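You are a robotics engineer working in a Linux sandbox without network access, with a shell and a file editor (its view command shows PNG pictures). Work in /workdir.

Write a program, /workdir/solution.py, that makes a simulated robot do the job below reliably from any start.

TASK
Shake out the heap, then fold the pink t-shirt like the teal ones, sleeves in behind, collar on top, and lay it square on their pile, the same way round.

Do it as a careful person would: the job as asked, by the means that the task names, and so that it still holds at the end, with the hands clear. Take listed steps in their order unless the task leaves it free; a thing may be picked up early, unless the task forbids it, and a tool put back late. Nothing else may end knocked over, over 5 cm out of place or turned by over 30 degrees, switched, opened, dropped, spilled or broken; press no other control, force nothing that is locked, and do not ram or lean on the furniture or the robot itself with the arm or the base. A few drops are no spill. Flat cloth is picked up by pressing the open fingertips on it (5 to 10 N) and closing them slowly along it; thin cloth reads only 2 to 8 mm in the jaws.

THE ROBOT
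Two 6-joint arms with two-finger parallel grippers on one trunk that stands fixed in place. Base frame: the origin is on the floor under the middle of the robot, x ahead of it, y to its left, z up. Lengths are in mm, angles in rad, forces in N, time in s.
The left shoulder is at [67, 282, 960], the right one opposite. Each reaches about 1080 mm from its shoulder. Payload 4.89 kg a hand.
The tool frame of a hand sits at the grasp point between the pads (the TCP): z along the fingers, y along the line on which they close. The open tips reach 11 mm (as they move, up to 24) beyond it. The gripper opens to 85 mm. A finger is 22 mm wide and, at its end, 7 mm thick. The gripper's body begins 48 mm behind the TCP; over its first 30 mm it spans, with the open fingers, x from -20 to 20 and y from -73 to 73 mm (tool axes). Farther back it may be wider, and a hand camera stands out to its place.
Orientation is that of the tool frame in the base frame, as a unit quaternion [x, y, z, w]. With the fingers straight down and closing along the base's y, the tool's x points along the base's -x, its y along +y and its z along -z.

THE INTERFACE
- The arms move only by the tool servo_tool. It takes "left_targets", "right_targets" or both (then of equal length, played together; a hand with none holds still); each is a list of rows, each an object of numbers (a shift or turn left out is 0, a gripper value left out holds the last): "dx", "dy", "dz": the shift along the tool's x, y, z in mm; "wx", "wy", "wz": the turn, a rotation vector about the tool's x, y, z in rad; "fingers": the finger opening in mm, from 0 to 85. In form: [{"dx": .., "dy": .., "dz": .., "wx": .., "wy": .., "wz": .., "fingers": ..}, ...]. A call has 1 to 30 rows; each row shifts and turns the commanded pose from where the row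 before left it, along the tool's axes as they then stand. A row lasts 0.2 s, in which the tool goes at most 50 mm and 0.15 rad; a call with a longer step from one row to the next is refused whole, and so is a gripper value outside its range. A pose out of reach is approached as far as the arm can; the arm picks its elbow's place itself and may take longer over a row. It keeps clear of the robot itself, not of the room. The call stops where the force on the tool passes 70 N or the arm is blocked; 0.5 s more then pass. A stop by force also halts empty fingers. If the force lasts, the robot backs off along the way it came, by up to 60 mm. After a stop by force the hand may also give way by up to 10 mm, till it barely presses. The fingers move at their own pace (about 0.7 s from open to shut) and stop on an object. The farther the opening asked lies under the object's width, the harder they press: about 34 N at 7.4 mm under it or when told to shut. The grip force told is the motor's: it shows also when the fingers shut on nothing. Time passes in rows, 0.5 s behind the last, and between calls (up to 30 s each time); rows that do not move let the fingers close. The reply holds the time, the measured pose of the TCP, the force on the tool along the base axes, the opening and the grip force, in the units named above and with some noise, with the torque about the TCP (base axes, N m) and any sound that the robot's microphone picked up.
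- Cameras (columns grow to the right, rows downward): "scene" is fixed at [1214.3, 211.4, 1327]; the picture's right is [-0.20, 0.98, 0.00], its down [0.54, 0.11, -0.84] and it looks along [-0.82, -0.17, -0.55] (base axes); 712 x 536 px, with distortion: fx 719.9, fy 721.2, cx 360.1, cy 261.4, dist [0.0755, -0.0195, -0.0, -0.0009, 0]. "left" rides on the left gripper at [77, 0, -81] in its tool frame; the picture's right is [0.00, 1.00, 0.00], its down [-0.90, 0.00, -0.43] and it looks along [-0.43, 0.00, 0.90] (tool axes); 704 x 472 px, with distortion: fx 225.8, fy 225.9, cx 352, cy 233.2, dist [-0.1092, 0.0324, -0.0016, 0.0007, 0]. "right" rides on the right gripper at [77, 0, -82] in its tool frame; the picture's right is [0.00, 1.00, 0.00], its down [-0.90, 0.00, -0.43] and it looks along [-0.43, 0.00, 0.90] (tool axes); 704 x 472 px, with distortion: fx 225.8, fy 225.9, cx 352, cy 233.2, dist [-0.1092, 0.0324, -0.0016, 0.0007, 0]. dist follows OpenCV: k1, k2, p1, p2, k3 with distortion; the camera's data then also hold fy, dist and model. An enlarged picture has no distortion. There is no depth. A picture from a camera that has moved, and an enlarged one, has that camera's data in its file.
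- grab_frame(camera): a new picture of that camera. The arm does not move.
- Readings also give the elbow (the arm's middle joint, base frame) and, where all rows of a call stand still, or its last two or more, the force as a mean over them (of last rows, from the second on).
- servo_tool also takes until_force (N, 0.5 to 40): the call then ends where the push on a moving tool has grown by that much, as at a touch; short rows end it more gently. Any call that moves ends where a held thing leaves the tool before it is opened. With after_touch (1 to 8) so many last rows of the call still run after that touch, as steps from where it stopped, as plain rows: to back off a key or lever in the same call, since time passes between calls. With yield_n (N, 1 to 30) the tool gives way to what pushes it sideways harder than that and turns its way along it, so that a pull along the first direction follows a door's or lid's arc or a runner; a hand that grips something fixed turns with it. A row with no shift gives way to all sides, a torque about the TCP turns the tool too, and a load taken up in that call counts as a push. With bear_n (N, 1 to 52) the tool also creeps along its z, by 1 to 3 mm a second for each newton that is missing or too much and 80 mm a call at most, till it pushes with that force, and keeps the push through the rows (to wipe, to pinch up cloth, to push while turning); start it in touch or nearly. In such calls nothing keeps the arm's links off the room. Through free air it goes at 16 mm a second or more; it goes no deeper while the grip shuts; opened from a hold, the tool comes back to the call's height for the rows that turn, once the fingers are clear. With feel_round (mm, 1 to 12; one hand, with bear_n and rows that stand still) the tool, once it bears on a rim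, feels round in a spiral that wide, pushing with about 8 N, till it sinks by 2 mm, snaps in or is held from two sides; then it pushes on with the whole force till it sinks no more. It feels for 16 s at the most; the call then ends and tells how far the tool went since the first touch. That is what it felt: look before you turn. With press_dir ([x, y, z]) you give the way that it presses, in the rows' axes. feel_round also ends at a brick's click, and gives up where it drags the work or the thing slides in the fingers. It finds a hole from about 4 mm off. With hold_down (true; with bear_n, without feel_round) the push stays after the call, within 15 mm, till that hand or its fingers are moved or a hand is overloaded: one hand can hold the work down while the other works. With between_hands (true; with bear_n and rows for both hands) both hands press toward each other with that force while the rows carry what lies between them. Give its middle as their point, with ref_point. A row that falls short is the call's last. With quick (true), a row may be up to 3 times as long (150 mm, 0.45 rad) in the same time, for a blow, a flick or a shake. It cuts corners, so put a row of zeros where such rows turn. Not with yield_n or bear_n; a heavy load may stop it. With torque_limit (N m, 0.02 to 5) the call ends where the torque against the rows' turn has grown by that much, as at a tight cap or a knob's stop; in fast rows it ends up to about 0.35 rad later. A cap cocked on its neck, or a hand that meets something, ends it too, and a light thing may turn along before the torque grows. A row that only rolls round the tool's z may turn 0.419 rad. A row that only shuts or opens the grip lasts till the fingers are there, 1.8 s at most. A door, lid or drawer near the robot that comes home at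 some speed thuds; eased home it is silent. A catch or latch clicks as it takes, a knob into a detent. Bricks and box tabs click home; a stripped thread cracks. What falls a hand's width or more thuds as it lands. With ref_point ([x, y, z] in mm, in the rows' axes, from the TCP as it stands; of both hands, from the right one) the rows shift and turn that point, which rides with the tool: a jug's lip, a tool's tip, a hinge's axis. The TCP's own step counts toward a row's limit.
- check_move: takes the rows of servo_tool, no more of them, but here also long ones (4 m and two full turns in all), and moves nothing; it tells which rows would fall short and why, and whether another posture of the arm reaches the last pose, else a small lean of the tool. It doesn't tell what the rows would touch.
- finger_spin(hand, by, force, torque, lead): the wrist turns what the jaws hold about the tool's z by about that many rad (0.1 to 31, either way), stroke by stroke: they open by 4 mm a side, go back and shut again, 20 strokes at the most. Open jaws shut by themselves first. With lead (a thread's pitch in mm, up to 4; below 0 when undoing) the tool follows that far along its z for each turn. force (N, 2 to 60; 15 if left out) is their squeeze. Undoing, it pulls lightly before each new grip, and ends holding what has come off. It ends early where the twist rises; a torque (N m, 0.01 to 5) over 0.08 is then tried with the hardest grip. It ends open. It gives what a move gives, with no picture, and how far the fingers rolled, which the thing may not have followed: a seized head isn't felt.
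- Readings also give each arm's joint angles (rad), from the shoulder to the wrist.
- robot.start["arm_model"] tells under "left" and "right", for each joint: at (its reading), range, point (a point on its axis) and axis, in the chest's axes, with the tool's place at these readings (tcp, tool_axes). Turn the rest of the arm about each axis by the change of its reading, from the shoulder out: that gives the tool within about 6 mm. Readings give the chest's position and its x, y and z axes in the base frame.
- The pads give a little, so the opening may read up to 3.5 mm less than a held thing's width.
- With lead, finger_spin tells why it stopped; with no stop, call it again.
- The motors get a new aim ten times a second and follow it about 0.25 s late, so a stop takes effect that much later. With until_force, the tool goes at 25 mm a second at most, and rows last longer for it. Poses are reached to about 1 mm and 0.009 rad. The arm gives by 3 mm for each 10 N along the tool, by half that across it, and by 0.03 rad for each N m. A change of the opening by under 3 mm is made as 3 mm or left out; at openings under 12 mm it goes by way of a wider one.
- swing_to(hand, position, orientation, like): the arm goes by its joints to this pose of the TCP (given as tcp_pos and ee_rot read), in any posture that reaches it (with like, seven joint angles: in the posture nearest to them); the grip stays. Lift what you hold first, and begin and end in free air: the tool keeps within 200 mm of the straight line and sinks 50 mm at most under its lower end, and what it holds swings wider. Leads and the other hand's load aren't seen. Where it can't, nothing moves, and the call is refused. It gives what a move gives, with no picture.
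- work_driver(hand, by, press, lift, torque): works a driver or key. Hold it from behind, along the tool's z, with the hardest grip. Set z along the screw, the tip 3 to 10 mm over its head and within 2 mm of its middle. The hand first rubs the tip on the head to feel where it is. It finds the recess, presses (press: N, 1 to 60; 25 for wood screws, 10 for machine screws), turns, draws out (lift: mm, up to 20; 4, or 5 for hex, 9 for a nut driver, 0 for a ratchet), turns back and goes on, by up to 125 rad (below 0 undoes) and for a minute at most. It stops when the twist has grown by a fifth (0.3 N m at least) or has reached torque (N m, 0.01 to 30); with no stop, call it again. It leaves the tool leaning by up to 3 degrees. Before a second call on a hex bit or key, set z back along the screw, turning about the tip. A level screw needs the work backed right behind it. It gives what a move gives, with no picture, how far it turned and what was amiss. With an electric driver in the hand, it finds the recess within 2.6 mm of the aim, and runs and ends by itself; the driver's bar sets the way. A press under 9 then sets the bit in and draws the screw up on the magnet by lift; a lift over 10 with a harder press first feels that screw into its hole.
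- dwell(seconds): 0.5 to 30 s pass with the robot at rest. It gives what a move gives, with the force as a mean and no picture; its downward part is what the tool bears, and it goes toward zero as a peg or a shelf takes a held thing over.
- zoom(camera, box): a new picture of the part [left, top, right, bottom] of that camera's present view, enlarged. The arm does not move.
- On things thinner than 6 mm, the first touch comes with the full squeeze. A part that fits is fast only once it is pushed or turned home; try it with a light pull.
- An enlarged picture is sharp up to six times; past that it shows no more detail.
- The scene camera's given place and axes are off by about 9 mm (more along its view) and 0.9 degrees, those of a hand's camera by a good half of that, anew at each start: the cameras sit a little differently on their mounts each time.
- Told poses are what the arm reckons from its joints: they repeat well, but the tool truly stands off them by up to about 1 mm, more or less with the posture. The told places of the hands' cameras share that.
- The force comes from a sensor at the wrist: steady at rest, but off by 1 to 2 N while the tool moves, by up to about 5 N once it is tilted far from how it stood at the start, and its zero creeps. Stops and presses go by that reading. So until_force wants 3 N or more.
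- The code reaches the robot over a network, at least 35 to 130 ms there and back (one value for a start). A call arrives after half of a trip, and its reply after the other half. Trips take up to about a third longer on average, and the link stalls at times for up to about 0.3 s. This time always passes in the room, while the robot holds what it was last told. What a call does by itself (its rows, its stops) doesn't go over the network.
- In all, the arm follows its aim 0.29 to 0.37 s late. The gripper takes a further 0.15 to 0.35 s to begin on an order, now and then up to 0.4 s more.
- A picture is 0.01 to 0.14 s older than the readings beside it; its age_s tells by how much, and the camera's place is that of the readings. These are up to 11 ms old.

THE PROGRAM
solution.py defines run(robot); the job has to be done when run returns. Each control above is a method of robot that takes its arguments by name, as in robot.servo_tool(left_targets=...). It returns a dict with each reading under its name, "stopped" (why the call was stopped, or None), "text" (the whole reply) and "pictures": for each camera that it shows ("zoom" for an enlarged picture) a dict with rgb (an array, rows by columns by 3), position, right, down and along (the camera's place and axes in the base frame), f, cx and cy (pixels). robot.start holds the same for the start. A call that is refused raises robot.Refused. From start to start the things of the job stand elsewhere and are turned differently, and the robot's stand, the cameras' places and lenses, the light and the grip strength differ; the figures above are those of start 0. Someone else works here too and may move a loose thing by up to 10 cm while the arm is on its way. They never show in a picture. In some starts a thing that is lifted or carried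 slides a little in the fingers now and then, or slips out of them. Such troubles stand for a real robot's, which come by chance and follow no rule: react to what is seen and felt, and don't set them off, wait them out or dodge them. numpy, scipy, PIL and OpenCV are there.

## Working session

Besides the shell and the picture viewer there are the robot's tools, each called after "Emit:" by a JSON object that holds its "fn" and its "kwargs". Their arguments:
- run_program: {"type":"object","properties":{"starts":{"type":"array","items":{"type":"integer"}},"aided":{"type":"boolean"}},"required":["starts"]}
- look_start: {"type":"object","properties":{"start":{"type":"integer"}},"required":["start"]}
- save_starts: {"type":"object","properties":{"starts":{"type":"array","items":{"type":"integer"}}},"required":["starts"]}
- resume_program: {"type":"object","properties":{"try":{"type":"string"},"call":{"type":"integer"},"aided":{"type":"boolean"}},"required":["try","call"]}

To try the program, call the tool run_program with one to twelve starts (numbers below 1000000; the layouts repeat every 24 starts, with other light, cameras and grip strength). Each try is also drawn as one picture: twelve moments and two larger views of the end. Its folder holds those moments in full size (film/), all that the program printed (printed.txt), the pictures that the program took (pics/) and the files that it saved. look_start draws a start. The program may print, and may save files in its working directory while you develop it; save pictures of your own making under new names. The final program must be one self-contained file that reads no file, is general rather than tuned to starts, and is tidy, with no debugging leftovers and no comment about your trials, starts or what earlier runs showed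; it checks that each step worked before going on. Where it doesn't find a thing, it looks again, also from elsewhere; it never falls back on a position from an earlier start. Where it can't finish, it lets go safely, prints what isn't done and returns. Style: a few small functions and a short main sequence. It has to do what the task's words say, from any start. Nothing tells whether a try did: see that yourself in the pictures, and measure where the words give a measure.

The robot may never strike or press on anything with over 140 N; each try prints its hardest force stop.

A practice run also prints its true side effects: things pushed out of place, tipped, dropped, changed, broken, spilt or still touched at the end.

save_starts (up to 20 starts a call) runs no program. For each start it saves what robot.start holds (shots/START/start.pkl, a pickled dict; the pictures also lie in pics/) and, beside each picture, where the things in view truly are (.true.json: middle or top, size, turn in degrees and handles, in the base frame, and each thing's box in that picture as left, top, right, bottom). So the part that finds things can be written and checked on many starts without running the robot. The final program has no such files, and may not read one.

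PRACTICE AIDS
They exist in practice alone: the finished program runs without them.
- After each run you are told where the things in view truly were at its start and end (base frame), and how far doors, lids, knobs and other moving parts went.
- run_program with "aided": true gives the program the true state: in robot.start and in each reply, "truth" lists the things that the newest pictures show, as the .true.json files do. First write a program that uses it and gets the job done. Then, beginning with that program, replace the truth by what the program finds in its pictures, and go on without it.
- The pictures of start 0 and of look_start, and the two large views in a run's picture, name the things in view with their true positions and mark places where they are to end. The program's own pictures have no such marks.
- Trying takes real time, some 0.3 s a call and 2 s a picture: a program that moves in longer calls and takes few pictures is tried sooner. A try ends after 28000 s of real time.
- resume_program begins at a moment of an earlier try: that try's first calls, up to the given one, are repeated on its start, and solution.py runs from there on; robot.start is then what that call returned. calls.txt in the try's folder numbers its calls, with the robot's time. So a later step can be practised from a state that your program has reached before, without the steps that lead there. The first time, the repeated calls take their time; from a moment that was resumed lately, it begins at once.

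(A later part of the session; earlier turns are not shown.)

```bash
cd /workdir; cat src/a_core.py src/b_plan.py
```

```text
"""Shakes out the pink T-shirt, folds it like the teal ones and lays it on their pile.

Lengths are in mm and angles in rad, in the robot's base frame.
"""
import contextlib
import heapq
import itertools

import cv2
import numpy as np
from scipy import ndimage
from scipy.spatial.transform import Rotation

HANDS = ("left", "right")
OTHER = {"left": "right", "right": "left"}
SIDES = (1, -1)                             # left and right
UP = np.array([0.0, 0.0, 1.0])

UPPER_ARM, FOREARM, WRIST_SIDE, WRIST_AHEAD, TOOL = 425.0, 392.0, 134.0, 100.0, 242.0
TIP = 24.5                                  # shut fingertips beyond the TCP
CAMERA = np.array([77.0, 0.0, -81.0])       # in the tool frame
VIEW = [150, 0, 550, 290]                   # the part of a hand's picture that the fingers leave free

HOVER = 130.0                               # empty hands travel this high over the table
HOLDING = 0.35                              # least opening with cloth in the jaws
LENGTH, BODY, SLEEVE = 395.0, 150.0, 235.0  # room that the open shirt needs: length and half widths
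BOARD = 44.0                                # room left round the pile for its board


class Trouble(Exception):
    """A step did not work."""


class OutOfReach(Trouble):
    """The cloth cannot be taken where it lies."""


# ---------------------------------------------------------------- geometry

def norm(v):
    return np.linalg.norm(v, axis=-1)


def unit(v):
    return np.asarray(v, float) / np.maximum(norm(v), 1e-9)[..., None]


def heading(angle):
    return np.stack([np.cos(angle), np.sin(angle)], -1)


def bearing(v):
    return np.arctan2(v[..., 1], v[..., 0])


def across(v):
    """The level direction a quarter turn to the left of v."""
    return np.stack([-v[..., 1], v[..., 0]], -1)


def wrap(angle):
    return (angle + np.pi) % (2 * np.pi) - np.pi


def midway(values):
    return (values.min(0) + values.max(0)) / 2


class Frame:
    """Level coordinates: along a bearing from an origin, and aside to its left."""

    def __init__(self, origin, angle):
        self.origin, self.angle = np.asarray(origin, float), float(angle)
        self.axes = np.array([heading(angle), across(heading(angle))])

    def at(self, along, aside=0.0):
        return self.origin + np.stack(np.broadcast_arrays(along, aside), -1) @ self.axes

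    def of(self, points):
        return (points - self.origin) @ self.axes.T


# ---------------------------------------------------------------- arms

def tool_axes(pose):
    """A pose is the place of the shut fingertips, a yaw, and a level vector by which the fingers lean."""
    pose = np.asarray(pose, float)
    flat = pose.reshape(-1, 6)
    lean = Rotation.from_rotvec(np.c_[flat[:, 5], -flat[:, 4], np.zeros(len(flat))])
    turn = lean * Rotation.from_rotvec(np.outer(flat[:, 3], UP))
    return (turn.as_matrix() * [-1, 1, -1]).reshape(*pose.shape[:-1], 3, 3)


def moved(pose, level=(0, 0), up=0.0, lean=(0, 0)):
    return pose + np.r_[level, up, 0, lean]


class Arm:
    """Where an arm's links are at a pose, with the elbow up."""

    def __init__(self, start, hand):
        self.base = np.add(start["chest position"], start["arm_model"][hand]["point"][0])
        self.inward = -np.sign(self.base[1])

    def distance(self, point):
        return norm(point[..., :2] - self.base[:2])

    def azimuth(self, point):
        side = np.arcsin(WRIST_SIDE / np.maximum(self.distance(point), WRIST_SIDE))
        return bearing(point[..., :2] - self.base[:2]) - self.inward * side

    def upright(self, place, height):
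        return np.r_[place, height, self.azimuth(place), 0, 0]

    def swing(self, a, b, count):
        """Poses from a to b, round the arm's base."""
        poses = np.linspace(a, b, count)
        offsets = np.array([a[:2], b[:2]]) - self.base[:2]
        radii, angles = np.linspace(*norm(offsets), count), np.linspace(*bearing(offsets), count)
        poses[:, :2] = self.base[:2] + radii[:, None] * heading(angles)
        return poses

    def links(self, pose):
        """Returns the room to the nearest limit of the joints (mm) and spheres (x, y, z, r) round the links."""
        axes = tool_axes(pose)
        fingers = axes[..., 2]
        tcp = pose[..., :3] - TIP * fingers
        wrist = tcp - TOOL * fingers
        azimuth = self.azimuth(wrist)
        out = np.stack([np.cos(azimuth), np.sin(azimuth), 0 * azimuth], -1)
        pitch = np.cross(UP, out)
        side, ahead = self.inward * pitch, unit(np.cross(fingers, pitch))
        knuckle = wrist - WRIST_AHEAD * ahead
        span = knuckle - WRIST_SIDE * side - self.base
        cosine = (UPPER_ARM ** 2 + norm(span) ** 2 - FOREARM ** 2) / (2 * UPPER_ARM * norm(span))
        rise = np.arctan2(span[..., 2], (span * out).sum(-1)) + np.arccos(np.clip(cosine, -1, 1))
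        elbow = self.base + UPPER_ARM * (np.cos(rise)[..., None] * out + np.sin(rise)[..., None] * UP)
        roll = np.arctan2((axes[..., 1] * ahead).sum(-1), -(axes[..., 0] * ahead).sum(-1))
        room = np.min([UPPER_ARM + FOREARM - 12 - norm(span), (span * out).sum(-1) - 170,
                       200 * (2.95 - np.abs(roll)), 200 * (3.3 - np.abs(pose[..., 3] - azimuth))], axis=0)
        jaws, body = axes[..., 1], tcp - 65 * fingers
        parts = [(self.base + WRIST_SIDE * side, elbow + WRIST_SIDE * side, 5, 65),
                 (elbow, self.base + span, 6, 52),
                 (knuckle - 70 * side, knuckle - 15 * ahead, 2, 50),
                 (wrist + 10 * ahead, tcp - 110 * fingers, 4, 48),
                 (wrist - 25 * fingers, tcp + axes @ CAMERA, 2, np.array([48, 30])),
                 (body - 42 * jaws, body + 42 * jaws, 2, 28)]
        spheres = [np.concatenate([a + t * (b - a), np.full(a.shape[:-1] + (1,), r)], -1)
                   for a, b, n, radii in parts for t, r in zip(np.linspace(0, 1, n), np.broadcast_to(radii, n))]
        return room, np.stack(spheres, -2)


def gap(a, b):
    """Least distance between two sets of spheres."""
    p, q = a[..., :3], b[..., :3]
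    squares = (p * p).sum(-1)[..., :, None] + (q * q).sum(-1)[..., None, :] - 2 * p @ q.swapaxes(-1, -2)
    return (np.sqrt(np.abs(squares)) - a[..., :, None, 3] - b[..., None, :, 3]).min((-1, -2))


class Rig:
    """Moves the hands through poses in the base frame and keeps the newest readings."""

    def __init__(self, robot):
        self.robot, self.reading = robot, robot.start
        self.arm = {hand: Arm(robot.start, hand) for hand in HANDS}
        self.pose = {hand: self.measured(hand) for hand in HANDS}

    def measured(self, hand):
        axes = Rotation.from_quat(self.reading[hand + "_ee_rot"]).as_matrix()
        tcp, fingers = np.array(self.reading[hand + "_tcp_pos"]), axes[:, 2]
        pose = np.r_[tcp + TIP * fingers, 0.0, unit(fingers[:2]) * np.arccos(np.clip(-fingers[2], -1, 1))]
        upright = tool_axes(pose).T @ axes
        azimuth = self.arm[hand].azimuth(tcp - TOOL * fingers)
        pose[3] = azimuth + wrap(-np.arctan2(upright[1, 0], upright[0, 0]) - azimuth)
        return pose

    def holds(self, hand):
        return self.reading[hand + "_gripper_width"] >= HOLDING

    def push(self, hand):
        return self.reading[hand + "_ft_force"][2]

    def paths(self, ways, step, turn=0.14):
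        """Equally many poses for each hand, from where it is through its waypoints, in short enough steps."""
        ways = {hand: np.vstack([self.pose[hand], way]) for hand, way in ways.items()}
        legs = np.array([np.diff(way, axis=0) for way in ways.values()])
        rows = np.maximum((norm(legs[..., :3]) + TIP * norm(legs[..., 4:])) / step, norm(legs[..., 3:]) / turn)
        counts = np.ceil(rows.max(0) + 1e-6).astype(int)
        return {hand: np.vstack([np.linspace(a, b, n + 1)[1:] for a, b, n in zip(way, way[1:], counts)])
                for hand, way in ways.items()}

    def play(self, paths, fingers=None, **options):
        """Plays equally long lists of poses, one row each. Tells whether the hands got to their ends."""
        rows = {}
        for hand, path in paths.items():
            poses = np.vstack([self.pose[hand], path])
            axes = tool_axes(poses)
            shift = np.einsum("nij,ni->nj", axes[:-1], np.diff(poses[:, :3] - TIP * axes[..., 2], axis=0))
            turn = Rotation.from_matrix(axes[:-1].transpose(0, 2, 1) @ axes[1:]).as_rotvec()
            grip = {} if fingers is None else {"fingers": float(fingers)}
            rows[hand] = [dict(zip(("dx", "dy", "dz", "wx", "wy", "wz"), row), **grip)
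                          for row in np.c_[shift, turn].tolist()]
        for first in range(0, len(path), 30):
            targets = {hand + "_targets": rows[hand][first:first + 30] for hand in rows}
            self.reading = self.robot.servo_tool(**targets, **options)
            aims = {hand: np.array(path[first:first + 30][-1]) for hand, path in paths.items()}
            now = {hand: self.measured(hand) for hand in paths}
            if self.reading["stopped"] or any(norm(now[hand][:3] - aims[hand][:3]) > 12 for hand in paths):
                self.pose.update(now)
                return False
            self.pose.update(aims)
        return True

    def go(self, ways, step=45.0, **options):
        return self.play(self.paths(ways, step), **options)

    def dash(self, ways, **options):
        return self.play(self.paths(ways, 140.0, 0.42), quick=True, **options)


# ---------------------------------------------------------------- choosing postures and routes

TILTS = [(0, 0)] + [(tilt, side) for tilt in (0.2, 0.4, 0.6, 0.8, 1.0) for side in range(12)]
LEANS = np.array([tilt * heading(side * np.pi / 6) for tilt, side in TILTS])     # ahead and left of the yaw
LEVEL = np.array([side % 6 == 0 and tilt < 0.9 for tilt, side in TILTS])         # both fingertips equally high
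BENDS = np.square(LEANS[:, None] - LEANS).sum(-1)
OUT_OF_REACH = 100.0                                                             # cost of a way that can't be gone


def shortfall(margin):
    """Cost of a margin in mm: none from 30 mm on, prohibitive under zero."""
    return np.square(np.maximum(30 - margin, 0) / 30) + np.where(margin < 0, OUT_OF_REACH, 0)


def cheapest(costs):
    """The run of leans, one for each stop, with the least cost. The lean stays while a hand picks up or lets go."""
    total, back = costs[0], []
    for index, cost in enumerate(costs[1:], 1):
        options = total + (2 if 2 < index < len(costs) - 1 else 1e4) * BENDS
        back.append(options.argmin(1))
        total = options.min(1) + cost
    run = [total.argmin()]
    for choice in back[::-1]:
        run.append(choice[run[-1]])
    return total.min(), np.array(run[::-1])


class Way:
    """One hand's stops (x, y, z, yaw) with every lean that it might take at them.

    They are: above the cloth, on it open, on it shut, those of the carry, and above the last of these.
    """

    def __init__(self, arm, stops, floor, penalty):
        ahead = heading(stops[:, 3:])
        leans = LEANS[:, :1] * ahead + LEANS[:, 1:] * across(ahead)
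        self.arm, self.poses = arm, np.concatenate([stops[:, None].repeat(len(LEANS), 1), leans], -1)
        room, self.spheres = arm.links(self.poses)
        clearance = (self.spheres[..., 2] - self.spheres[..., 3] - floor(self.spheres[..., :2])).min(-1)
        self.costs = 0.6 * np.square(LEANS).sum(-1) + shortfall(room) + shortfall(2 * clearance - 10)
        self.costs[1] = np.where(LEVEL, self.costs[1] + penalty, np.inf)
        self.cost, self.run = cheapest(self.costs)

    def chosen(self, values, run):
        return values[np.arange(len(values)), run]

    def beside(self, other, other_run):
        """The cost of both ways and this one's leans, given the other's."""
        distance = gap(self.spheres, other.chosen(other.spheres, other_run)[:, None])
        cost, run = cheapest(self.costs + shortfall(distance))
        return cost + other.chosen(other.costs, other_run).sum(), run


def postures(ways):
    """The cost and the poses of the best of the ways that are offered for one hand or for each of two."""
    best = np.inf, ()
    for choice in sorted(itertools.product(*ways), key=lambda choice: sum(way.cost for way in choice))[:8]:
        cost, runs = sum(way.cost for way in choice), [way.run for way in choice]
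        if cost >= best[0]:
            break
        if len(choice) == 2:
            for turn in (0, 1, 0):
                cost, runs[turn] = choice[turn].beside(choice[1 - turn], runs[1 - turn])
        poses = [way.chosen(way.poses, run) for way, run in zip(choice, runs)]
        rooms, spheres = zip(*(way.arm.links(np.linspace(own[:-1], own[1:], 5)) for way, own in zip(choice, poses)))
        cost += shortfall(8 + min(np.min(rooms), gap(*spheres).min() if len(choice) == 2 else np.inf))
        if cost < best[0]:
            best = cost, poses
    return best


def detours(arm, pose):
    """Poses drawn back, swung outward or raised from a given one."""
    offset = pose[:2] - arm.base[:2]
    for back, outward, up in ((220, 0, 40), (0, 0.4, 0), (250, 0.6, 120), (60, 0, 220)):
        place = arm.base[:2] + max(norm(offset) - back, 430) * heading(bearing(offset) - arm.inward * outward)
        upright = arm.upright(place, pose[2] + up)
        upright[3] += np.clip(pose[3] - arm.azimuth(pose), -2.4, 2.4)
        yield upright if back else np.r_[upright[:4], Frame((0, 0), -arm.inward * outward).at(*pose[4:])]


def route(arms, starts, goals, margin):
    """The quickest list of poses for both hands by which they get to their goals and keep clear of each other."""
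    nodes = [np.array([starts[hand], goals[hand], *detours(arms[hand], starts[hand]),
                       *detours(arms[hand], goals[hand])]) for hand in HANDS]
    rows = [np.maximum(norm(n[:, None, :3] - n[:, :3]) / 130, norm(n[:, None, 3:] - n[:, 3:]) / 0.4) for n in nodes]
    links = [arms[hand].links(np.array([[arms[hand].swing(a, b, 25) for b in own] for a in own]))
             for hand, own in zip(HANDS, nodes)]
    (left_room, left), (right_room, right) = links
    least_gap = min(margin, *(gap(left[i, i, 0], right[i, i, 0]) - 2 for i in (0, 1)))
    usable = [room.min(-1) > min(0, room[0, 0, 0], room[1, 1, 0]) - 4 for room in (left_room, right_room)]
    queue, done = [(0.0, 0.0, [(0, 0)])], set()
    while queue:
        _, cost, steps = heapq.heappop(queue)
        (i, j), (before_i, before_j) = steps[-1], steps[-2:][0]
        if (i, j) in done or gap(left[before_i, i], right[before_j, j]).min() < least_gap:
            continue
        if (i, j) == (1, 1):
            return [{"left": nodes[0][i], "right": nodes[1][j]} for i, j in steps]
        done.add((i, j))
        for k, m in itertools.product(np.flatnonzero(usable[0][i]), np.flatnonzero(usable[1][j])):
            total = cost + 2 + max(rows[0][i, k], rows[1][j, m]) + 0.2 * (rows[0][i, k] + rows[1][j, m])
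            heapq.heappush(queue, (total + max(rows[0][k, 1], rows[1][m, 1]), total, steps + [(k, m)]))
    raise Trouble("the arms find no way round each other")
```

```bash
cd /workdir; cat src/c_see.py src/d_job.py src/z_dbg.py
```

```text
# ---------------------------------------------------------------- seeing

def project(picture, points):
    """Pixel columns and rows of points in the base frame; -1 for those far out of view."""
    offset = np.asarray(points, np.float32) - np.float32(picture["position"])
    depth = np.maximum(offset @ np.float32(picture["along"]), 1e-3)
    x, y = (np.clip(offset @ np.float32(picture[axis]) / depth, -3, 3) for axis in ("right", "down"))
    k1, k2, p1, p2, k3 = (float(k) for k in picture.get("dist", np.zeros(5)))
    r2 = x * x + y * y
    gain = 1 + r2 * (k1 + r2 * (k2 + r2 * k3))
    column = picture["cx"] + picture["f"] * (x * gain + 2 * p1 * x * y + p2 * (r2 + 2 * x * x))
    row = picture["cy"] + picture.get("fy", picture["f"]) * (y * gain + 2 * p2 * x * y + p1 * (r2 + 2 * y * y))
    return np.where(r2 < 6, column, -1).astype(np.float32), np.where(r2 < 6, row, -1).astype(np.float32)


class TopView:
    """A picture redrawn as seen from straight above on a level plane, with masks of its colours."""

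    def __init__(self, picture, middle, height, half=360.0, cell=1.5):
        self.origin, self.cell = np.asarray(middle, float) - half, cell
        steps = np.arange(0, 2 * half, cell)
        self.places = np.stack(np.meshgrid(steps, steps), -1) + self.origin
        points = np.concatenate([self.places, np.full(self.places.shape[:2] + (1,), height)], -1)
        rgb = cv2.remap(np.ascontiguousarray(picture["rgb"]), *project(picture, points), cv2.INTER_LINEAR)
        self.seen = rgb.any(-1)
        smooth = cv2.GaussianBlur(rgb, (0, 0), 0.8).astype(np.float32)
        self.hsv = cv2.cvtColor(smooth, cv2.COLOR_RGB2HSV)
        woody = self.coloured(10, 50, 0.15, 70)
        if woody.mean() > 0.005:            # the table top tells the light's colour and strength
            smooth *= np.float32([180, 142, 114]) / np.median(smooth[woody], axis=0)
            self.hsv = cv2.cvtColor(smooth, cv2.COLOR_RGB2HSV)
        self.masks = {"wood": self.coloured(10, 50, 0.18, 80), "teal": self.coloured(165, 212, 0.3, 50),
                      "pink": self.coloured(290, 340, 0.3, 25) | self.coloured(290, 346, 0.3, 165)}

    def coloured(self, low, high, least_saturation, least_value):
        hue, saturation, value = cv2.split(self.hsv)
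        return (hue > low) & (hue < high) & (saturation > least_saturation) & (value > least_value)

    def confine(self, inside):
        """Given how far each cell lies inside the table's rim: any pink counts there, beyond it only a bright one."""
        self.masks["pink"] = ((inside > 15) & self.coloured(290, 355, 0.3, 25)
                              | (inside > -70) & self.coloured(290, 343, 0.3, 150))

    def disc(self, radius):
        return cv2.getStructuringElement(cv2.MORPH_ELLIPSE, (2 * int(radius / self.cell) + 1,) * 2)

    def shrunk(self, mask, by):
        return cv2.erode(mask.astype(np.uint8), self.disc(by), borderValue=0) > 0

    def blob(self, mask, grain=4.0):
        """The largest patch of a mask, without specks and holes."""
        labels, count = ndimage.label(cv2.morphologyEx(mask.astype(np.uint8), cv2.MORPH_OPEN, self.disc(grain)))
        if not count:
            return mask & False
        return ndimage.binary_fill_holes(labels == 1 + np.argmax(np.bincount(labels.ravel())[1:]))

    def outline(self, mask):
        contours = cv2.findContours(mask.astype(np.uint8), cv2.RETR_EXTERNAL, cv2.CHAIN_APPROX_NONE)[0]
        return max(contours, key=len)[:, 0] * self.cell + self.origin


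class Patch:
    """The largest thing of one colour in a view."""

    def __init__(self, view, colour, where=True):
        mask = view.blob(view.masks[colour] & where)
        self.points, self.area = view.places[mask], mask.sum() * view.cell ** 2
        if self.area < 5000:
            raise Trouble(f"nothing {colour} is in view")
        self.middle, self.outline = self.points.mean(0), view.outline(mask)
        self.whole = not (mask & ~view.shrunk(view.seen, 5)).any()
        self.print = view.places[view.shrunk(mask, 8) & view.shrunk(~view.masks[colour], 2)]
        self.shows_print = len(self.print) * view.cell ** 2 > 200

    def extent(self, angle):
        """The frame in the middle of the rectangle round it at a given bearing, and its half sides."""
        frame = Frame((0, 0), angle)
        local = frame.of(self.outline)
        return Frame(frame.at(*midway(local)), angle), np.ptp(local, axis=0) / 2

    def box(self, near):
        """The least rectangle round it at about a given bearing."""
        return min(map(self.extent, near + np.radians(np.arange(-45, 45, 0.5))), key=lambda box: box[1].prod())

    def folded_box(self):
        """The rectangle round a folded shirt, heading away from the collar.

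        The print runs across the chest, and the sloping shoulders leave the collar's end emptier than the fold's.
        """
        if not self.shows_print:
            raise Trouble("no print shows on the folded shirt")
        frame, half = self.extent(bearing(np.linalg.eigh(np.cov(self.print.T))[1][:, 0]))
        along = frame.of(self.points)[:, 0]
        turned = (along < 25 - half[0]).sum() > (along > half[0] - 25).sum()
        return Frame(frame.origin, frame.angle + np.pi * turned), half


def sighting(pictures):
    """The level at which the pictures agree best on the pink and the teal, and where these are at that level."""
    best = 0.6, None
    for level in range(550, 1000, 15):
        views = [TopView(picture, (750, 100), level, half=850, cell=9) for picture in pictures]
        seen, score, places = sum(view.seen * 1 for view in views), 0.0, []
        for colour in ("pink", "teal"):
            votes = sum(view.masks[colour] * 1 for view in views)
            mask = views[0].blob(votes >= 2, 18)
            if mask.sum() * views[0].cell ** 2 > 8000:
                places.append(np.average(views[0].places[mask], axis=0, weights=votes[mask]))
                near = norm(views[0].places - places[-1]) < 300
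                score += (votes * (votes - 1))[mask].sum() / (votes * (seen - 1))[near].sum()
        if len(places) == 2 and score > best[0]:
            best = score, (level, *places)
    return best[1]


# ---------------------------------------------------------------- the work place

class Job:
    """What is known of the table, the pile and the shirt, and the moves by which it is found out."""

    def __init__(self, robot):
        self.robot, self.rig = robot, Rig(robot)
        self.table = min(pose[2] for pose in self.rig.pose.values()) - 300      # until it is seen and felt
        self.rim = None                     # corners of the table top
        self.pile = self.pile_half = self.pile_top = None
        self.shirt = None                   # where it was last seen or put
        self.eye = self.scene = None        # the hand that looked last, and what the fixed camera showed then
        self.alarmed = False
        self.camera_shift = {}

    def on_table(self, points):
        """How far points lie inside the table's rim."""
        inward = across(unit(np.roll(self.rim, -1, 0) - self.rim))
        return (points @ inward.T - (self.rim * inward).sum(-1)).min(-1)

    def off_board(self, points):
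        return (np.abs(self.pile.of(points)) - self.pile_half).max(-1) - BOARD

    def clear(self, points):
        return np.minimum(self.on_table(points), self.off_board(points))

    def reach(self, points):
        """How far points lie from the nearer arm's base."""
        return np.min([arm.distance(points) for arm in self.rig.arm.values()], axis=0)

    def floor(self, points):
        return np.where(self.off_board(points) < 0, self.pile_top, self.table)

    def aside(self, hand, poses, place):
        """A pose for the other hand that keeps it away from this one's poses and from the work at a place."""
        busy = np.vstack(self.rig.arm[hand].links(np.array(poses))[1])
        work = np.array([[*place, self.table + 100, 290]])
        arm = self.rig.arm[OTHER[hand]]
        rests = [arm.base[:2] + 430 * heading(-arm.inward * outward) for outward in (-0.3, 0, 0.3, 0.6, 0.9)]
        options = np.array([self.rig.pose[OTHER[hand]]] + [arm.upright(rest, self.table + 320) for rest in rests])
        spheres = arm.links(options)[1]
        return options[np.argmax(4 * np.minimum(gap(spheres, busy), 50) + np.minimum(gap(spheres[:, 11:], work), 50))]

    def travel(self, goals, fingers):
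        for margin in (10, 40):
            steps = route(self.rig.arm, self.rig.pose, goals, margin)
            ways = {hand: [] for hand in HANDS}
            for a, b in zip(steps, steps[1:]):
                rows = max(max(norm(b[hand][:3] - a[hand][:3]) / 115, norm(b[hand][3:] - a[hand][3:]) / 0.4)
                           for hand in HANDS)
                for hand in HANDS:
                    ways[hand].extend(self.rig.arm[hand].swing(a[hand], b[hand], 2 + int(rows)))
            if self.rig.dash({hand: way[1:] for hand, way in ways.items()}, fingers=fingers):
                return
        raise Trouble("a hand did not get to its place")

    def send(self, hand, pose, place, fingers=70):
        self.travel({hand: pose, OTHER[hand]: self.aside(hand, [pose], place)}, fingers)

    def picture(self, hand, wide=False):
        if wide:
            picture = self.robot.grab_frame(camera=hand)["pictures"][hand]
        else:
            picture = self.robot.zoom(camera=hand, box=VIEW)["pictures"]["zoom"]
        shift = tool_axes(self.rig.pose[hand])[:, :2] @ self.camera_shift.get(hand, np.zeros(2))
        return {**picture, "position": picture["position"] - shift}

    def search(self, pictures):
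        """The rough level and places of the shirt and the pile; the hands look round until both are found."""
        for swing in (0.0, 0.6, -0.6):
            angles = {hand: swing + 0.2 * self.rig.arm[hand].inward for hand in HANDS}
            self.travel({hand: np.r_[self.rig.arm[hand].base[:2] + 450 * heading(angle), self.table + 480, angle, 0, 0]
                         for hand, angle in angles.items()}, 85)
            pictures = pictures + [self.picture(hand, wide=True) for hand in HANDS]
            if found := sighting(pictures):
                return found
        raise Trouble("the shirt and the pile were not both found")

    def calibrate(self, hand, place, colour):
        """Finds how a hand's camera sits: seen from one spot, a thing must not move as the hand turns."""
        arm, middles, turns = self.rig.arm[hand], [], []
        for _ in range(6):
            outward = place - arm.base[:2]
            spot = arm.base[:2] + unit(outward) * np.clip(norm(outward), 430, 660)
            yaw = bearing(outward) + (-1.3 if middles else 1.3)
            self.send(hand, np.r_[spot + CAMERA[0] * heading(yaw), self.table + 435, yaw, 0, 0], place)
            view = TopView(self.picture(hand), place, self.table + 20)
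            patch = Patch(view, colour, norm(view.places - place) < 280)
            if not patch.whole:
                place, middles, turns = patch.middle, [], []
                continue
            middles.append(patch.middle)
            turns.append(tool_axes(self.rig.pose[hand])[:2, :2])
            if len(middles) == 2:
                self.camera_shift[hand] = np.linalg.solve(turns[0] - turns[1], middles[0] - middles[1])
                return view, np.mean(middles, axis=0)
        raise Trouble(f"the {hand} camera gets no whole view")

    def feel(self, hand, place, start):
        """The height of what lies at a place, felt from a given height downward."""
        pose = self.rig.arm[hand].upright(place, self.table + HOVER + 20)
        self.send(hand, pose, place, fingers=0)
        self.rig.go({hand: [np.r_[pose[:2], start, pose[3:]]]})
        free = self.rig.push(hand)
        if self.rig.go({hand: [moved(self.rig.pose[hand], up=-200)]}, step=10, until_force=4):
            raise Trouble("nothing was felt under the hand")
        for _ in range(4):                  # a soft thing has given way
            if self.rig.push(hand) - free > 2.3:
                self.rig.go({hand: [moved(self.rig.pose[hand], up=4)]})
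        height = self.rig.pose[hand][2]
        self.rig.dash({hand: [pose]})
        return height

    def viewpoint(self, place):
        """The hand and the pose that give the steepest view of a place."""
        def options():
            for hand, tilt in itertools.product(self.camera_shift, (0, 0.12, 0.24, 0.36, 0.48, -0.12, -0.24)):
                arm = self.rig.arm[hand]
                yaw = bearing(place - arm.base[:2])
                pose = np.r_[0, 0, 0, yaw, tilt * heading(yaw)]
                camera = np.r_[place - 520 * np.sin(tilt + 0.14) * heading(yaw), self.table + 520 * np.cos(tilt)]
                pose[:3] = camera - tool_axes(pose) @ (CAMERA - TIP * UP)
                away = norm(pose[:2] - self.rig.pose[hand][:2])
                yield shortfall(arm.links(pose)[0]) + 3 * abs(tilt) + away / 1500, hand, pose
        return min(options(), key=lambda option: option[0])[1:]

    def look(self, place, colour, height):
        """The whole of the pink or teal thing that is expected at a place, its outline taken at a given height."""
        for _ in range(3):
            self.eye, pose = self.viewpoint(place)
            self.send(self.eye, pose, place)
            view = TopView(self.picture(self.eye), place, height)
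            if self.rim is not None:
                view.confine(self.on_table(view.places))
            try:
                patch = Patch(view, colour)
            except Trouble:
                place = self.search([])[1 + (colour == "teal")]
                continue
            if patch.whole and np.abs(patch.outline - place).max() < 350:
                return patch
            place = patch.middle
        raise Trouble(f"no whole view of the {colour} cloth")

    def look_at_shirt(self, thickness=2.0):
        patch = self.look(self.shirt, "pink", self.table + thickness)
        self.shirt, self.scene = midway(patch.outline), self.glance()
        return patch

    def glance(self):
        return TopView(self.robot.grab_frame(camera="scene")["pictures"]["scene"], midway(self.rim), self.table, 600, 3)

    def disturbed(self):
        """Tells whether the fixed camera shows the shirt elsewhere than at the last look, but never twice in a row."""
        before, now = self.scene, self.glance()
        changed = before.masks["wood"] & now.masks["pink"] | before.masks["pink"] & now.masks["wood"]
        bright = np.minimum(before.hsv[..., 2], now.hsv[..., 2]) > 120          # the arms mirror both colours dimly
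        area = now.shrunk(changed & bright & (self.on_table(now.places) > 0), 6).sum() * now.cell ** 2
        self.alarmed = area > 900 and not self.alarmed
        return self.alarmed

    def look_at_pile(self, place):
        self.pile, self.pile_half = self.look(place, "teal", self.pile_top - 14).folded_box()

    def table_in_view(self):
< truncated lines 283-285 >
...], self.table, half=600, cell=3)
        near = norm(view.places - picture["position"][:2]) < 590
        return view.outline(view.blob(np.any(list(view.masks.values()), axis=0) & near, 15))

    def explore(self):
        level, self.shirt, pile = self.search(list(self.robot.start["pictures"].values()))
        self.table = level - 20
        hand = min(HANDS, key=lambda hand: self.rig.arm[hand].distance(pile))
        view, pile = self.calibrate(hand, pile, "teal")
        self.pile_top = self.feel(hand, pile, self.table + HOVER)
        bare = view.places[view.shrunk(view.masks["wood"], 35) & (norm(view.places - pile) > 220)]
        spot = bare[np.argmin(np.abs(self.rig.arm[hand].distance(bare) - 580) + norm(bare - pile))]
        self.table = self.feel(hand, spot, self.pile_top)
        self.look_at_pile(pile)
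        outline = self.table_in_view()
        if self.rig.arm[OTHER[hand]].distance(self.shirt) < 850:
            self.shirt = self.calibrate(OTHER[hand], self.shirt, "pink")[1]
        self.shirt = self.look(self.shirt, "pink", self.table).middle
        self.rim = cv2.convexHull(np.float32(np.vstack([outline, self.table_in_view()])))[:, 0].astype(float)

    def let_go(self):
        """Puts down what is held, opens the hands and lifts them clear."""
        poses = self.rig.pose
        lowered = {hand: [moved(pose, up=min(self.floor(pose[:2]) + 30 - pose[2], 0))] for hand, pose in poses.items()
                   if self.rim is not None and 0 < self.rig.reading[hand + "_gripper_width"] - HOLDING < 15}
        if lowered:
            self.rig.go(lowered)
        self.rig.go({hand: [poses[hand]] for hand in HANDS}, fingers=40)
        self.rig.go({hand: [moved(pose, up=max(self.table + HOVER + 50 - pose[2], 0))] for hand, pose in poses.items()})


# ---------------------------------------------------------------- pinching and carrying

class Track:
    """The way of a point of the cloth: its places, its heights over the table and the bearings from the edge inward.

    One finger stays on the point while the other sweeps in from beyond the edge, or, crosswise, the fingers close
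    on it from both sides, along the edge.
    """

    def __init__(self, places, heights, bearings, crosswise=False):
        self.places, self.heights, self.crosswise = np.asarray(places), heights, crosswise
        self.bearings = np.unwrap(np.broadcast_to(bearings, len(places)))


def arch(start, end, drop):
    """The track that lays a point of the cloth over onto another."""
    shares, rises = np.array([0, 0.15, 0.4, 0.6, 0.88, 1]), np.array([0, 0.23, 0.4, 0.4, 0.21, 0])
    heights = drop * shares + norm(end - start) * rises
    return Track(start + np.outer(shares, end - start), heights, bearing(end - start))


class Move:
    """Cloth pinched up by one hand or two and carried along their tracks."""

    def __init__(self, job, tracks, opening=44, thickness=0.0, twists=(0, 0.35, -0.35)):
        self.job, self.rig, self.tracks, self.opening, self.thickness = job, job.rig, tracks, opening, thickness
        self.cost, self.ways = np.inf, {}
        for hands in itertools.permutations(HANDS, len(tracks)):
            cost, ways = postures([list(self.offers(hand, track, twists)) for hand, track in zip(hands, tracks)])
            if cost < self.cost:
                self.cost, self.ways = cost, dict(zip(hands, ways))

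    def offers(self, hand, track, twists):
        arm = self.rig.arm[hand]
        quarter, sweep = (0, 0) if track.crosswise else (np.pi / 2, self.opening / 2)
        for twist in twists:
            inward = track.bearings + twist * np.linspace(1, 0, len(track.places))
            stops = np.c_[track.places, self.job.table + track.heights, inward + quarter]
            landing = stops[0] - np.r_[sweep * heading(inward[0]), 0, 0]
            stops = np.vstack([landing, landing, stops, stops[-1]])
            stops[[0, -1], 2] = self.job.table + HOVER
            roll = np.mean(stops[:, 3] - arm.azimuth(stops))
            for turn in np.pi * np.arange(-4, 5):
                if abs(roll + turn) < 2.95:
                    yield Way(arm, stops + [0, 0, 0, turn], self.job.floor, 6 * twist ** 2)

    def possible(self):
        """Tells whether the arms can go their ways and the open fingertips come down beside the board."""
        tips = np.array([way[1, :2] + side * self.opening / 2 * tool_axes(way[1])[:2, 1]
                         for way in self.ways.values() for side in SIDES])
        return self.cost < OUT_OF_REACH and self.job.off_board(tips).min() > -5 and self.job.on_table(tips).min() > -20

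    def approach(self):
        if not self.possible():
            raise OutOfReach("the cloth cannot be taken where it lies")
        goals = {hand: way[0] for hand, way in self.ways.items()}
        if len(goals) == 1:
            (hand, way), = self.ways.items()
            goals[OTHER[hand]] = self.job.aside(hand, way, self.job.shirt)
        self.job.travel(goals, self.opening)
        if self.job.disturbed():
            raise Trouble("the shirt was moved")

    def slide(self):
        """Follows the tracks without taking hold."""
        self.approach()
        self.rig.go({hand: [moved(way[1], up=25)] for hand, way in self.ways.items()})
        self.rig.go({hand: way[2:-1] for hand, way in self.ways.items()}, step=10)
        self.rig.dash({hand: way[-1:] for hand, way in self.ways.items()})

    def pinch(self):
        self.approach()
        empty = list(self.ways)
        for attempt in range(3):
            self.close(empty, attempt)
            empty = [hand for hand in self.ways if not self.rig.holds(hand)]
            if not empty:
                return
        self.release()
        raise Trouble("the fingers did not catch the cloth")

    def close(self, hands, attempt):
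        """Presses the open fingertips on the cloth and shuts them along it, further in at each attempt."""
        rig, landing, shut = self.rig, {}, {}
        shorter = TIP + 32.4 - np.sqrt(57.15 ** 2 - (self.opening / 2 - 5.3) ** 2)      # open fingers stand back
        for (hand, way), track in zip(self.ways.items(), self.tracks):
            inward = heading(track.bearings[0])
            further, tilt = 6 * attempt * inward, self.thickness / self.opening * inward
            up = self.thickness / 4 + 4 * norm(way[1, 4:]) - 1.3 - attempt
            shut[hand] = moved(way[2], further, up, tilt)
            landing[hand] = moved(way[1], further, up, tilt)
            landing[hand][:3] += shorter * tool_axes(landing[hand])[:, 2]
        if attempt:
            rig.go({hand: [moved(rig.pose[hand], up=12), moved(landing[hand], up=35)] for hand in hands},
                   fingers=self.opening)
        if not rig.go({hand: [moved(landing[hand], up=20)] * 2 for hand in hands}):
            raise Trouble("a hand did not get down to the cloth")
        free = {hand: rig.push(hand) for hand in hands}
        for hand in hands:
            rig.pose[hand][:3] = rig.measured(hand)[:3]
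        rig.go({hand: [moved(landing[hand], up=6), landing[hand]] for hand in hands})
        missing = {hand: max(8 - (rig.push(hand) - free[hand]), 0) for hand in hands}
        if max(missing.values()) > 3:
            for hand in hands:
                landing[hand][2] -= 0.35 * missing[hand]
                shut[hand][2] -= 0.35 * missing[hand]
            rig.go({hand: [landing[hand]] for hand in hands})
        rig.go({hand: [(landing[hand] + shut[hand]) / 2, shut[hand], shut[hand]] for hand in hands}, fingers=0)
        rig.go({hand: [rig.pose[hand]] for hand in hands}, fingers=0)

    def carry(self, first=1, last=None, step=38.0):
        """Follows some rows of the tracks, and cuts a corner where an arm stalls.

        If a hand loses the cloth on the way, it is taken back the way it came.
        """
        paths = self.rig.paths({hand: way[2:-1][first:last] for hand, way in self.ways.items()}, step)
        paths = {hand: np.vstack([self.rig.pose[hand], path]) for hand, path in paths.items()}
        row = 0
        for skip in (1, 3, 5):
            arrived = self.rig.go({hand: path[min(row + skip, len(path) - 1):] for hand, path in paths.items()})
            distances = sum(norm(path[:-1, :3] - self.rig.pose[hand][:3]) for hand, path in paths.items())
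            row = distances.argmin()
            nearly_down = last is None and row > 0.75 * len(distances)
            if not (nearly_down or all(self.rig.holds(hand) for hand in paths)):
                break
            if arrived:
                return
        self.rig.go({hand: np.vstack([paths[hand][:row][::-1], way[first + 1:2:-1], moved(way[2], up=12)])
                     for hand, way in self.ways.items()})
        self.job.let_go()
        raise Trouble("the cloth could not be carried all the way")

    def stretch(self, row, slack):
        """Pulls the hands apart toward a row of the tracks until the cloth is taut, and keeps nearly that span.

        It eases toward the tracks' end, or the cloth would snap toward the hand that opens later.
        """
        poses, ways = self.rig.pose, {hand: way[2 + row:] for hand, way in self.ways.items()}
        self.rig.go({hand: way[:1] for hand, way in ways.items()}, step=10, until_force=3)
        apart = ways["left"][0, :2] - ways["right"][0, :2]
        middle = (ways["left"][:, :2] + ways["right"][:, :2]) / 2
        spans = norm(poses["left"][:2] - poses["right"][:2]) - np.r_[[slack] * (len(middle) - 2), 32, 32]
        half = np.outer(spans / 2, unit(apart))
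        ways["left"][:, :2], ways["right"][:, :2] = middle + half, middle - half

    def shake(self, row):
        """Swings the hands to and fro between a row of the tracks and the next."""
        self.rig.dash({hand: way[2 + row + np.array([0, 1, 0, 1, 1])] for hand, way in self.ways.items()})

    def release(self):
        poses = {hand: self.rig.pose[hand] for hand in self.ways}
        self.rig.go({hand: [pose] for hand, pose in poses.items()}, fingers=26)
        self.rig.dash({hand: [moved(pose, up=35), moved(pose, up=max(self.job.table + HOVER - pose[2], 50))]
                       for hand, pose in poses.items()}, fingers=26)

    def do(self):
        self.pinch()
        self.carry()
        self.release()


# ======== debugging wrapper
import time as _t, os as _os, pickle as _pk, traceback as _tb
DEFAULT=dict()
VARIANTS={k:dict(DEFAULT,**v) for k,v in {}.items()}
_log=open('log.txt','w')
def LOG(*a): _log.write(' '.join(map(str,a))+'\n'); _log.flush()
class Spy:
    def __init__(s,robot): s._r=robot; s.start=robot.start; s.Refused=robot.Refused; s.n=0
    def __getattr__(s,name):
        def f(**kw):
            t=_t.time(); r=getattr(s._r,name)(**kw); s.n+=1
            if name=='servo_tool':
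                hs=[h for h in('left','right') if h+'_targets' in kw]
                LOG(s.n,'t',r['clock'],'dt%.0f'%(_t.time()-t),'rows',len(kw[hs[0]+'_targets']),*[f"{h[0]}:{r[h+'_tcp_pos']} F{r[h+'_ft_force']} w{r[h+'_gripper_width']} g{r[h+'_finger_force']}" for h in hs],(r['stopped'] or '')[:150],*[l[:200] for l in r['text'].split('\n') if l.split(':')[0] not in r and 'joints allow' not in l and not l.startswith('stopped')])
            else: LOG(s.n,name,kw)
            return r
        return f
def _wrap(owner,name,after=None,before=None):
    get,put=(owner.__getitem__,owner.__setitem__) if isinstance(owner,dict) else (lambda n:getattr(owner,n),lambda n,v:setattr(owner,n,v))
    old=get(name)
    def new(*a,**k):
        if before: before(*a,**k)
        try: r=old(*a,**k)
        except Trouble as e: LOG('TROUBLE in',name,':',e); raise
        if after: after(r,*a,**k)
        return r
    put(name,new)
_S={'tag':'start'}
def _pic(r,job,hand,wide=False):
    q=dict(r); q['rgb']=cv2.imencode('.png',r['rgb'])[1]; _pk.dump(q,open(f'p{job.robot.n:03d}_{"wide" if wide else "zoom"}.pkl','wb'))
def _looked(r,job,place,colour,height):
    LOG('LOOK',_S['tag'] if colour=='pink' else 'pile',job.robot.n,'at',*np.int32(midway(r.outline) if height<job.table+30 else job.pile.origin if job.pile else place),int(height)-2,'%.3f'%((_S['lane'].angle if 'lane' in _S and height<job.table+30 else job.pile.angle if job.pile else np.pi/2)-np.pi/2),'area',int(r.area),'print',len(r.print),job.eye)
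_wrap(Job,'picture',_pic); _wrap(Job,'look',_looked)
_wrap(Job,'search',lambda r,*a:LOG('search',r))
_wrap(Job,'calibrate',lambda r,job,hand,*a:LOG('shift',hand,np.round(job.camera_shift[hand],1)))
_wrap(Job,'feel',lambda r,*a,**k:LOG('felt %.1f'%r))
_wrap(Job,'look_at_pile',lambda r,job,p:LOG('PILE',np.round(job.pile.origin,1),'%.1f'%np.degrees(job.pile.angle),np.round(2*job.pile_half)))
_wrap(Job,'explore',lambda r,job:LOG('RIM',np.int32(job.rim).tolist()))
_wrap(Job,'travel')
_wrap(Move,'pinch'); _wrap(Move,'approach',before=lambda m:LOG('MOVE cost %.1f'%m.cost,[(h[0],np.int32(w[2,:2]).tolist(),np.int32(w[-2,:2]).tolist(),'lean%.1f'%norm(w[2,4:]),'twist%.2f'%(wrap(2*(w[2,3]-t.bearings[0]+(0 if t.crosswise else np.pi/2)))/2)) for (h,w),t in zip(m.ways.items(),m.tracks)]))
_wrap(Move,'carry'); _wrap(Move,'stretch',lambda r,m,*a:LOG('span %.0f'%norm(m.rig.pose['left'][:2]-m.rig.pose['right'][:2])))
_G=globals()
_wrap(_G,'route',lambda r,*a:len(r)>2 and LOG('route legs',len(r)-1))
_wrap(_G,'lane_on_the_way',lambda r,job,*a:(_S.update(first=Frame(r.at(-75),r.angle)),LOG('FIRST',np.int32(r.origin),'rel %.0f'%np.degrees(r.angle-job.pile.angle))))
_wrap(_G,'folding_lane',lambda r,job:(_S.update(lane=r),LOG('LANE',np.int32(r.origin),'%.0f'%np.degrees(r.angle),'rel %.0f'%np.degrees(r.angle-job.pile.angle))))
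_wrap(Shape,'__init__',lambda r,s,*a:LOG('measure',np.int32(s.frame.origin),'%.1f'%np.degrees(s.frame.angle),'L %.0f W %.0f all %.0f'%(s.length,s.width,np.ptp(s.aside)),'flat'*bool(s.flat)))
def _dist(r,job): LOG('DISTURBED' if r else 'undisturbed')
def _gl(r,job): _S.setdefault('gl',[]).append(r); g=_S['gl'][-2:]; ch=g[0].masks['wood']&r.masks['pink']|g[0].masks['pink']&r.masks['wood']; LOG('glance pink',int(r.masks['pink'].sum()*9),'changed',int(r.shrunk(ch&(job.on_table(r.places)>0)&(np.minimum(g[0].hsv[...,2],r.hsv[...,2])>120),6).sum()*9))
_wrap(Job,'glance',_gl); _wrap(Job,'disturbed',_dist)
for _n in('open_out','fold','check_pile'): _wrap(_G,_n)
for _n,_tag in dict(shake_out='laid',spread='flat',fold_sides='strip',fold_in_half='half',tuck_in='tuck').items():
    _wrap(_G,_n,before=lambda *a,_n=_n,_tag=_tag,**k:(LOG('STEP',_n),_S.update(tag=_tag)))
_wrap(_G,'lay_on_pile',lambda *a,**k:_S.update(tag='placed'),lambda *a,**k:(LOG('STEP lay_on_pile'),_S.update(tag='again')))
_wrap(_G,'smooth',before=lambda job:(job.look(job.pile.origin,'pink',job.pile_top+10),_S.update(tag='smooth')))
_run=run
V={}
def run(robot):
    k=int(_os.getcwd().split('start')[-1].split('_')[0]); V.update(VARIANTS.get(k,DEFAULT)); LOG('variant',*[f'{a}={b}' for a,b in V.items() if b!=DEFAULT[a]])
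    try: _run(Spy(robot))
    except Exception: LOG(_tb.format_exc()); raise
    LOG('END')
```

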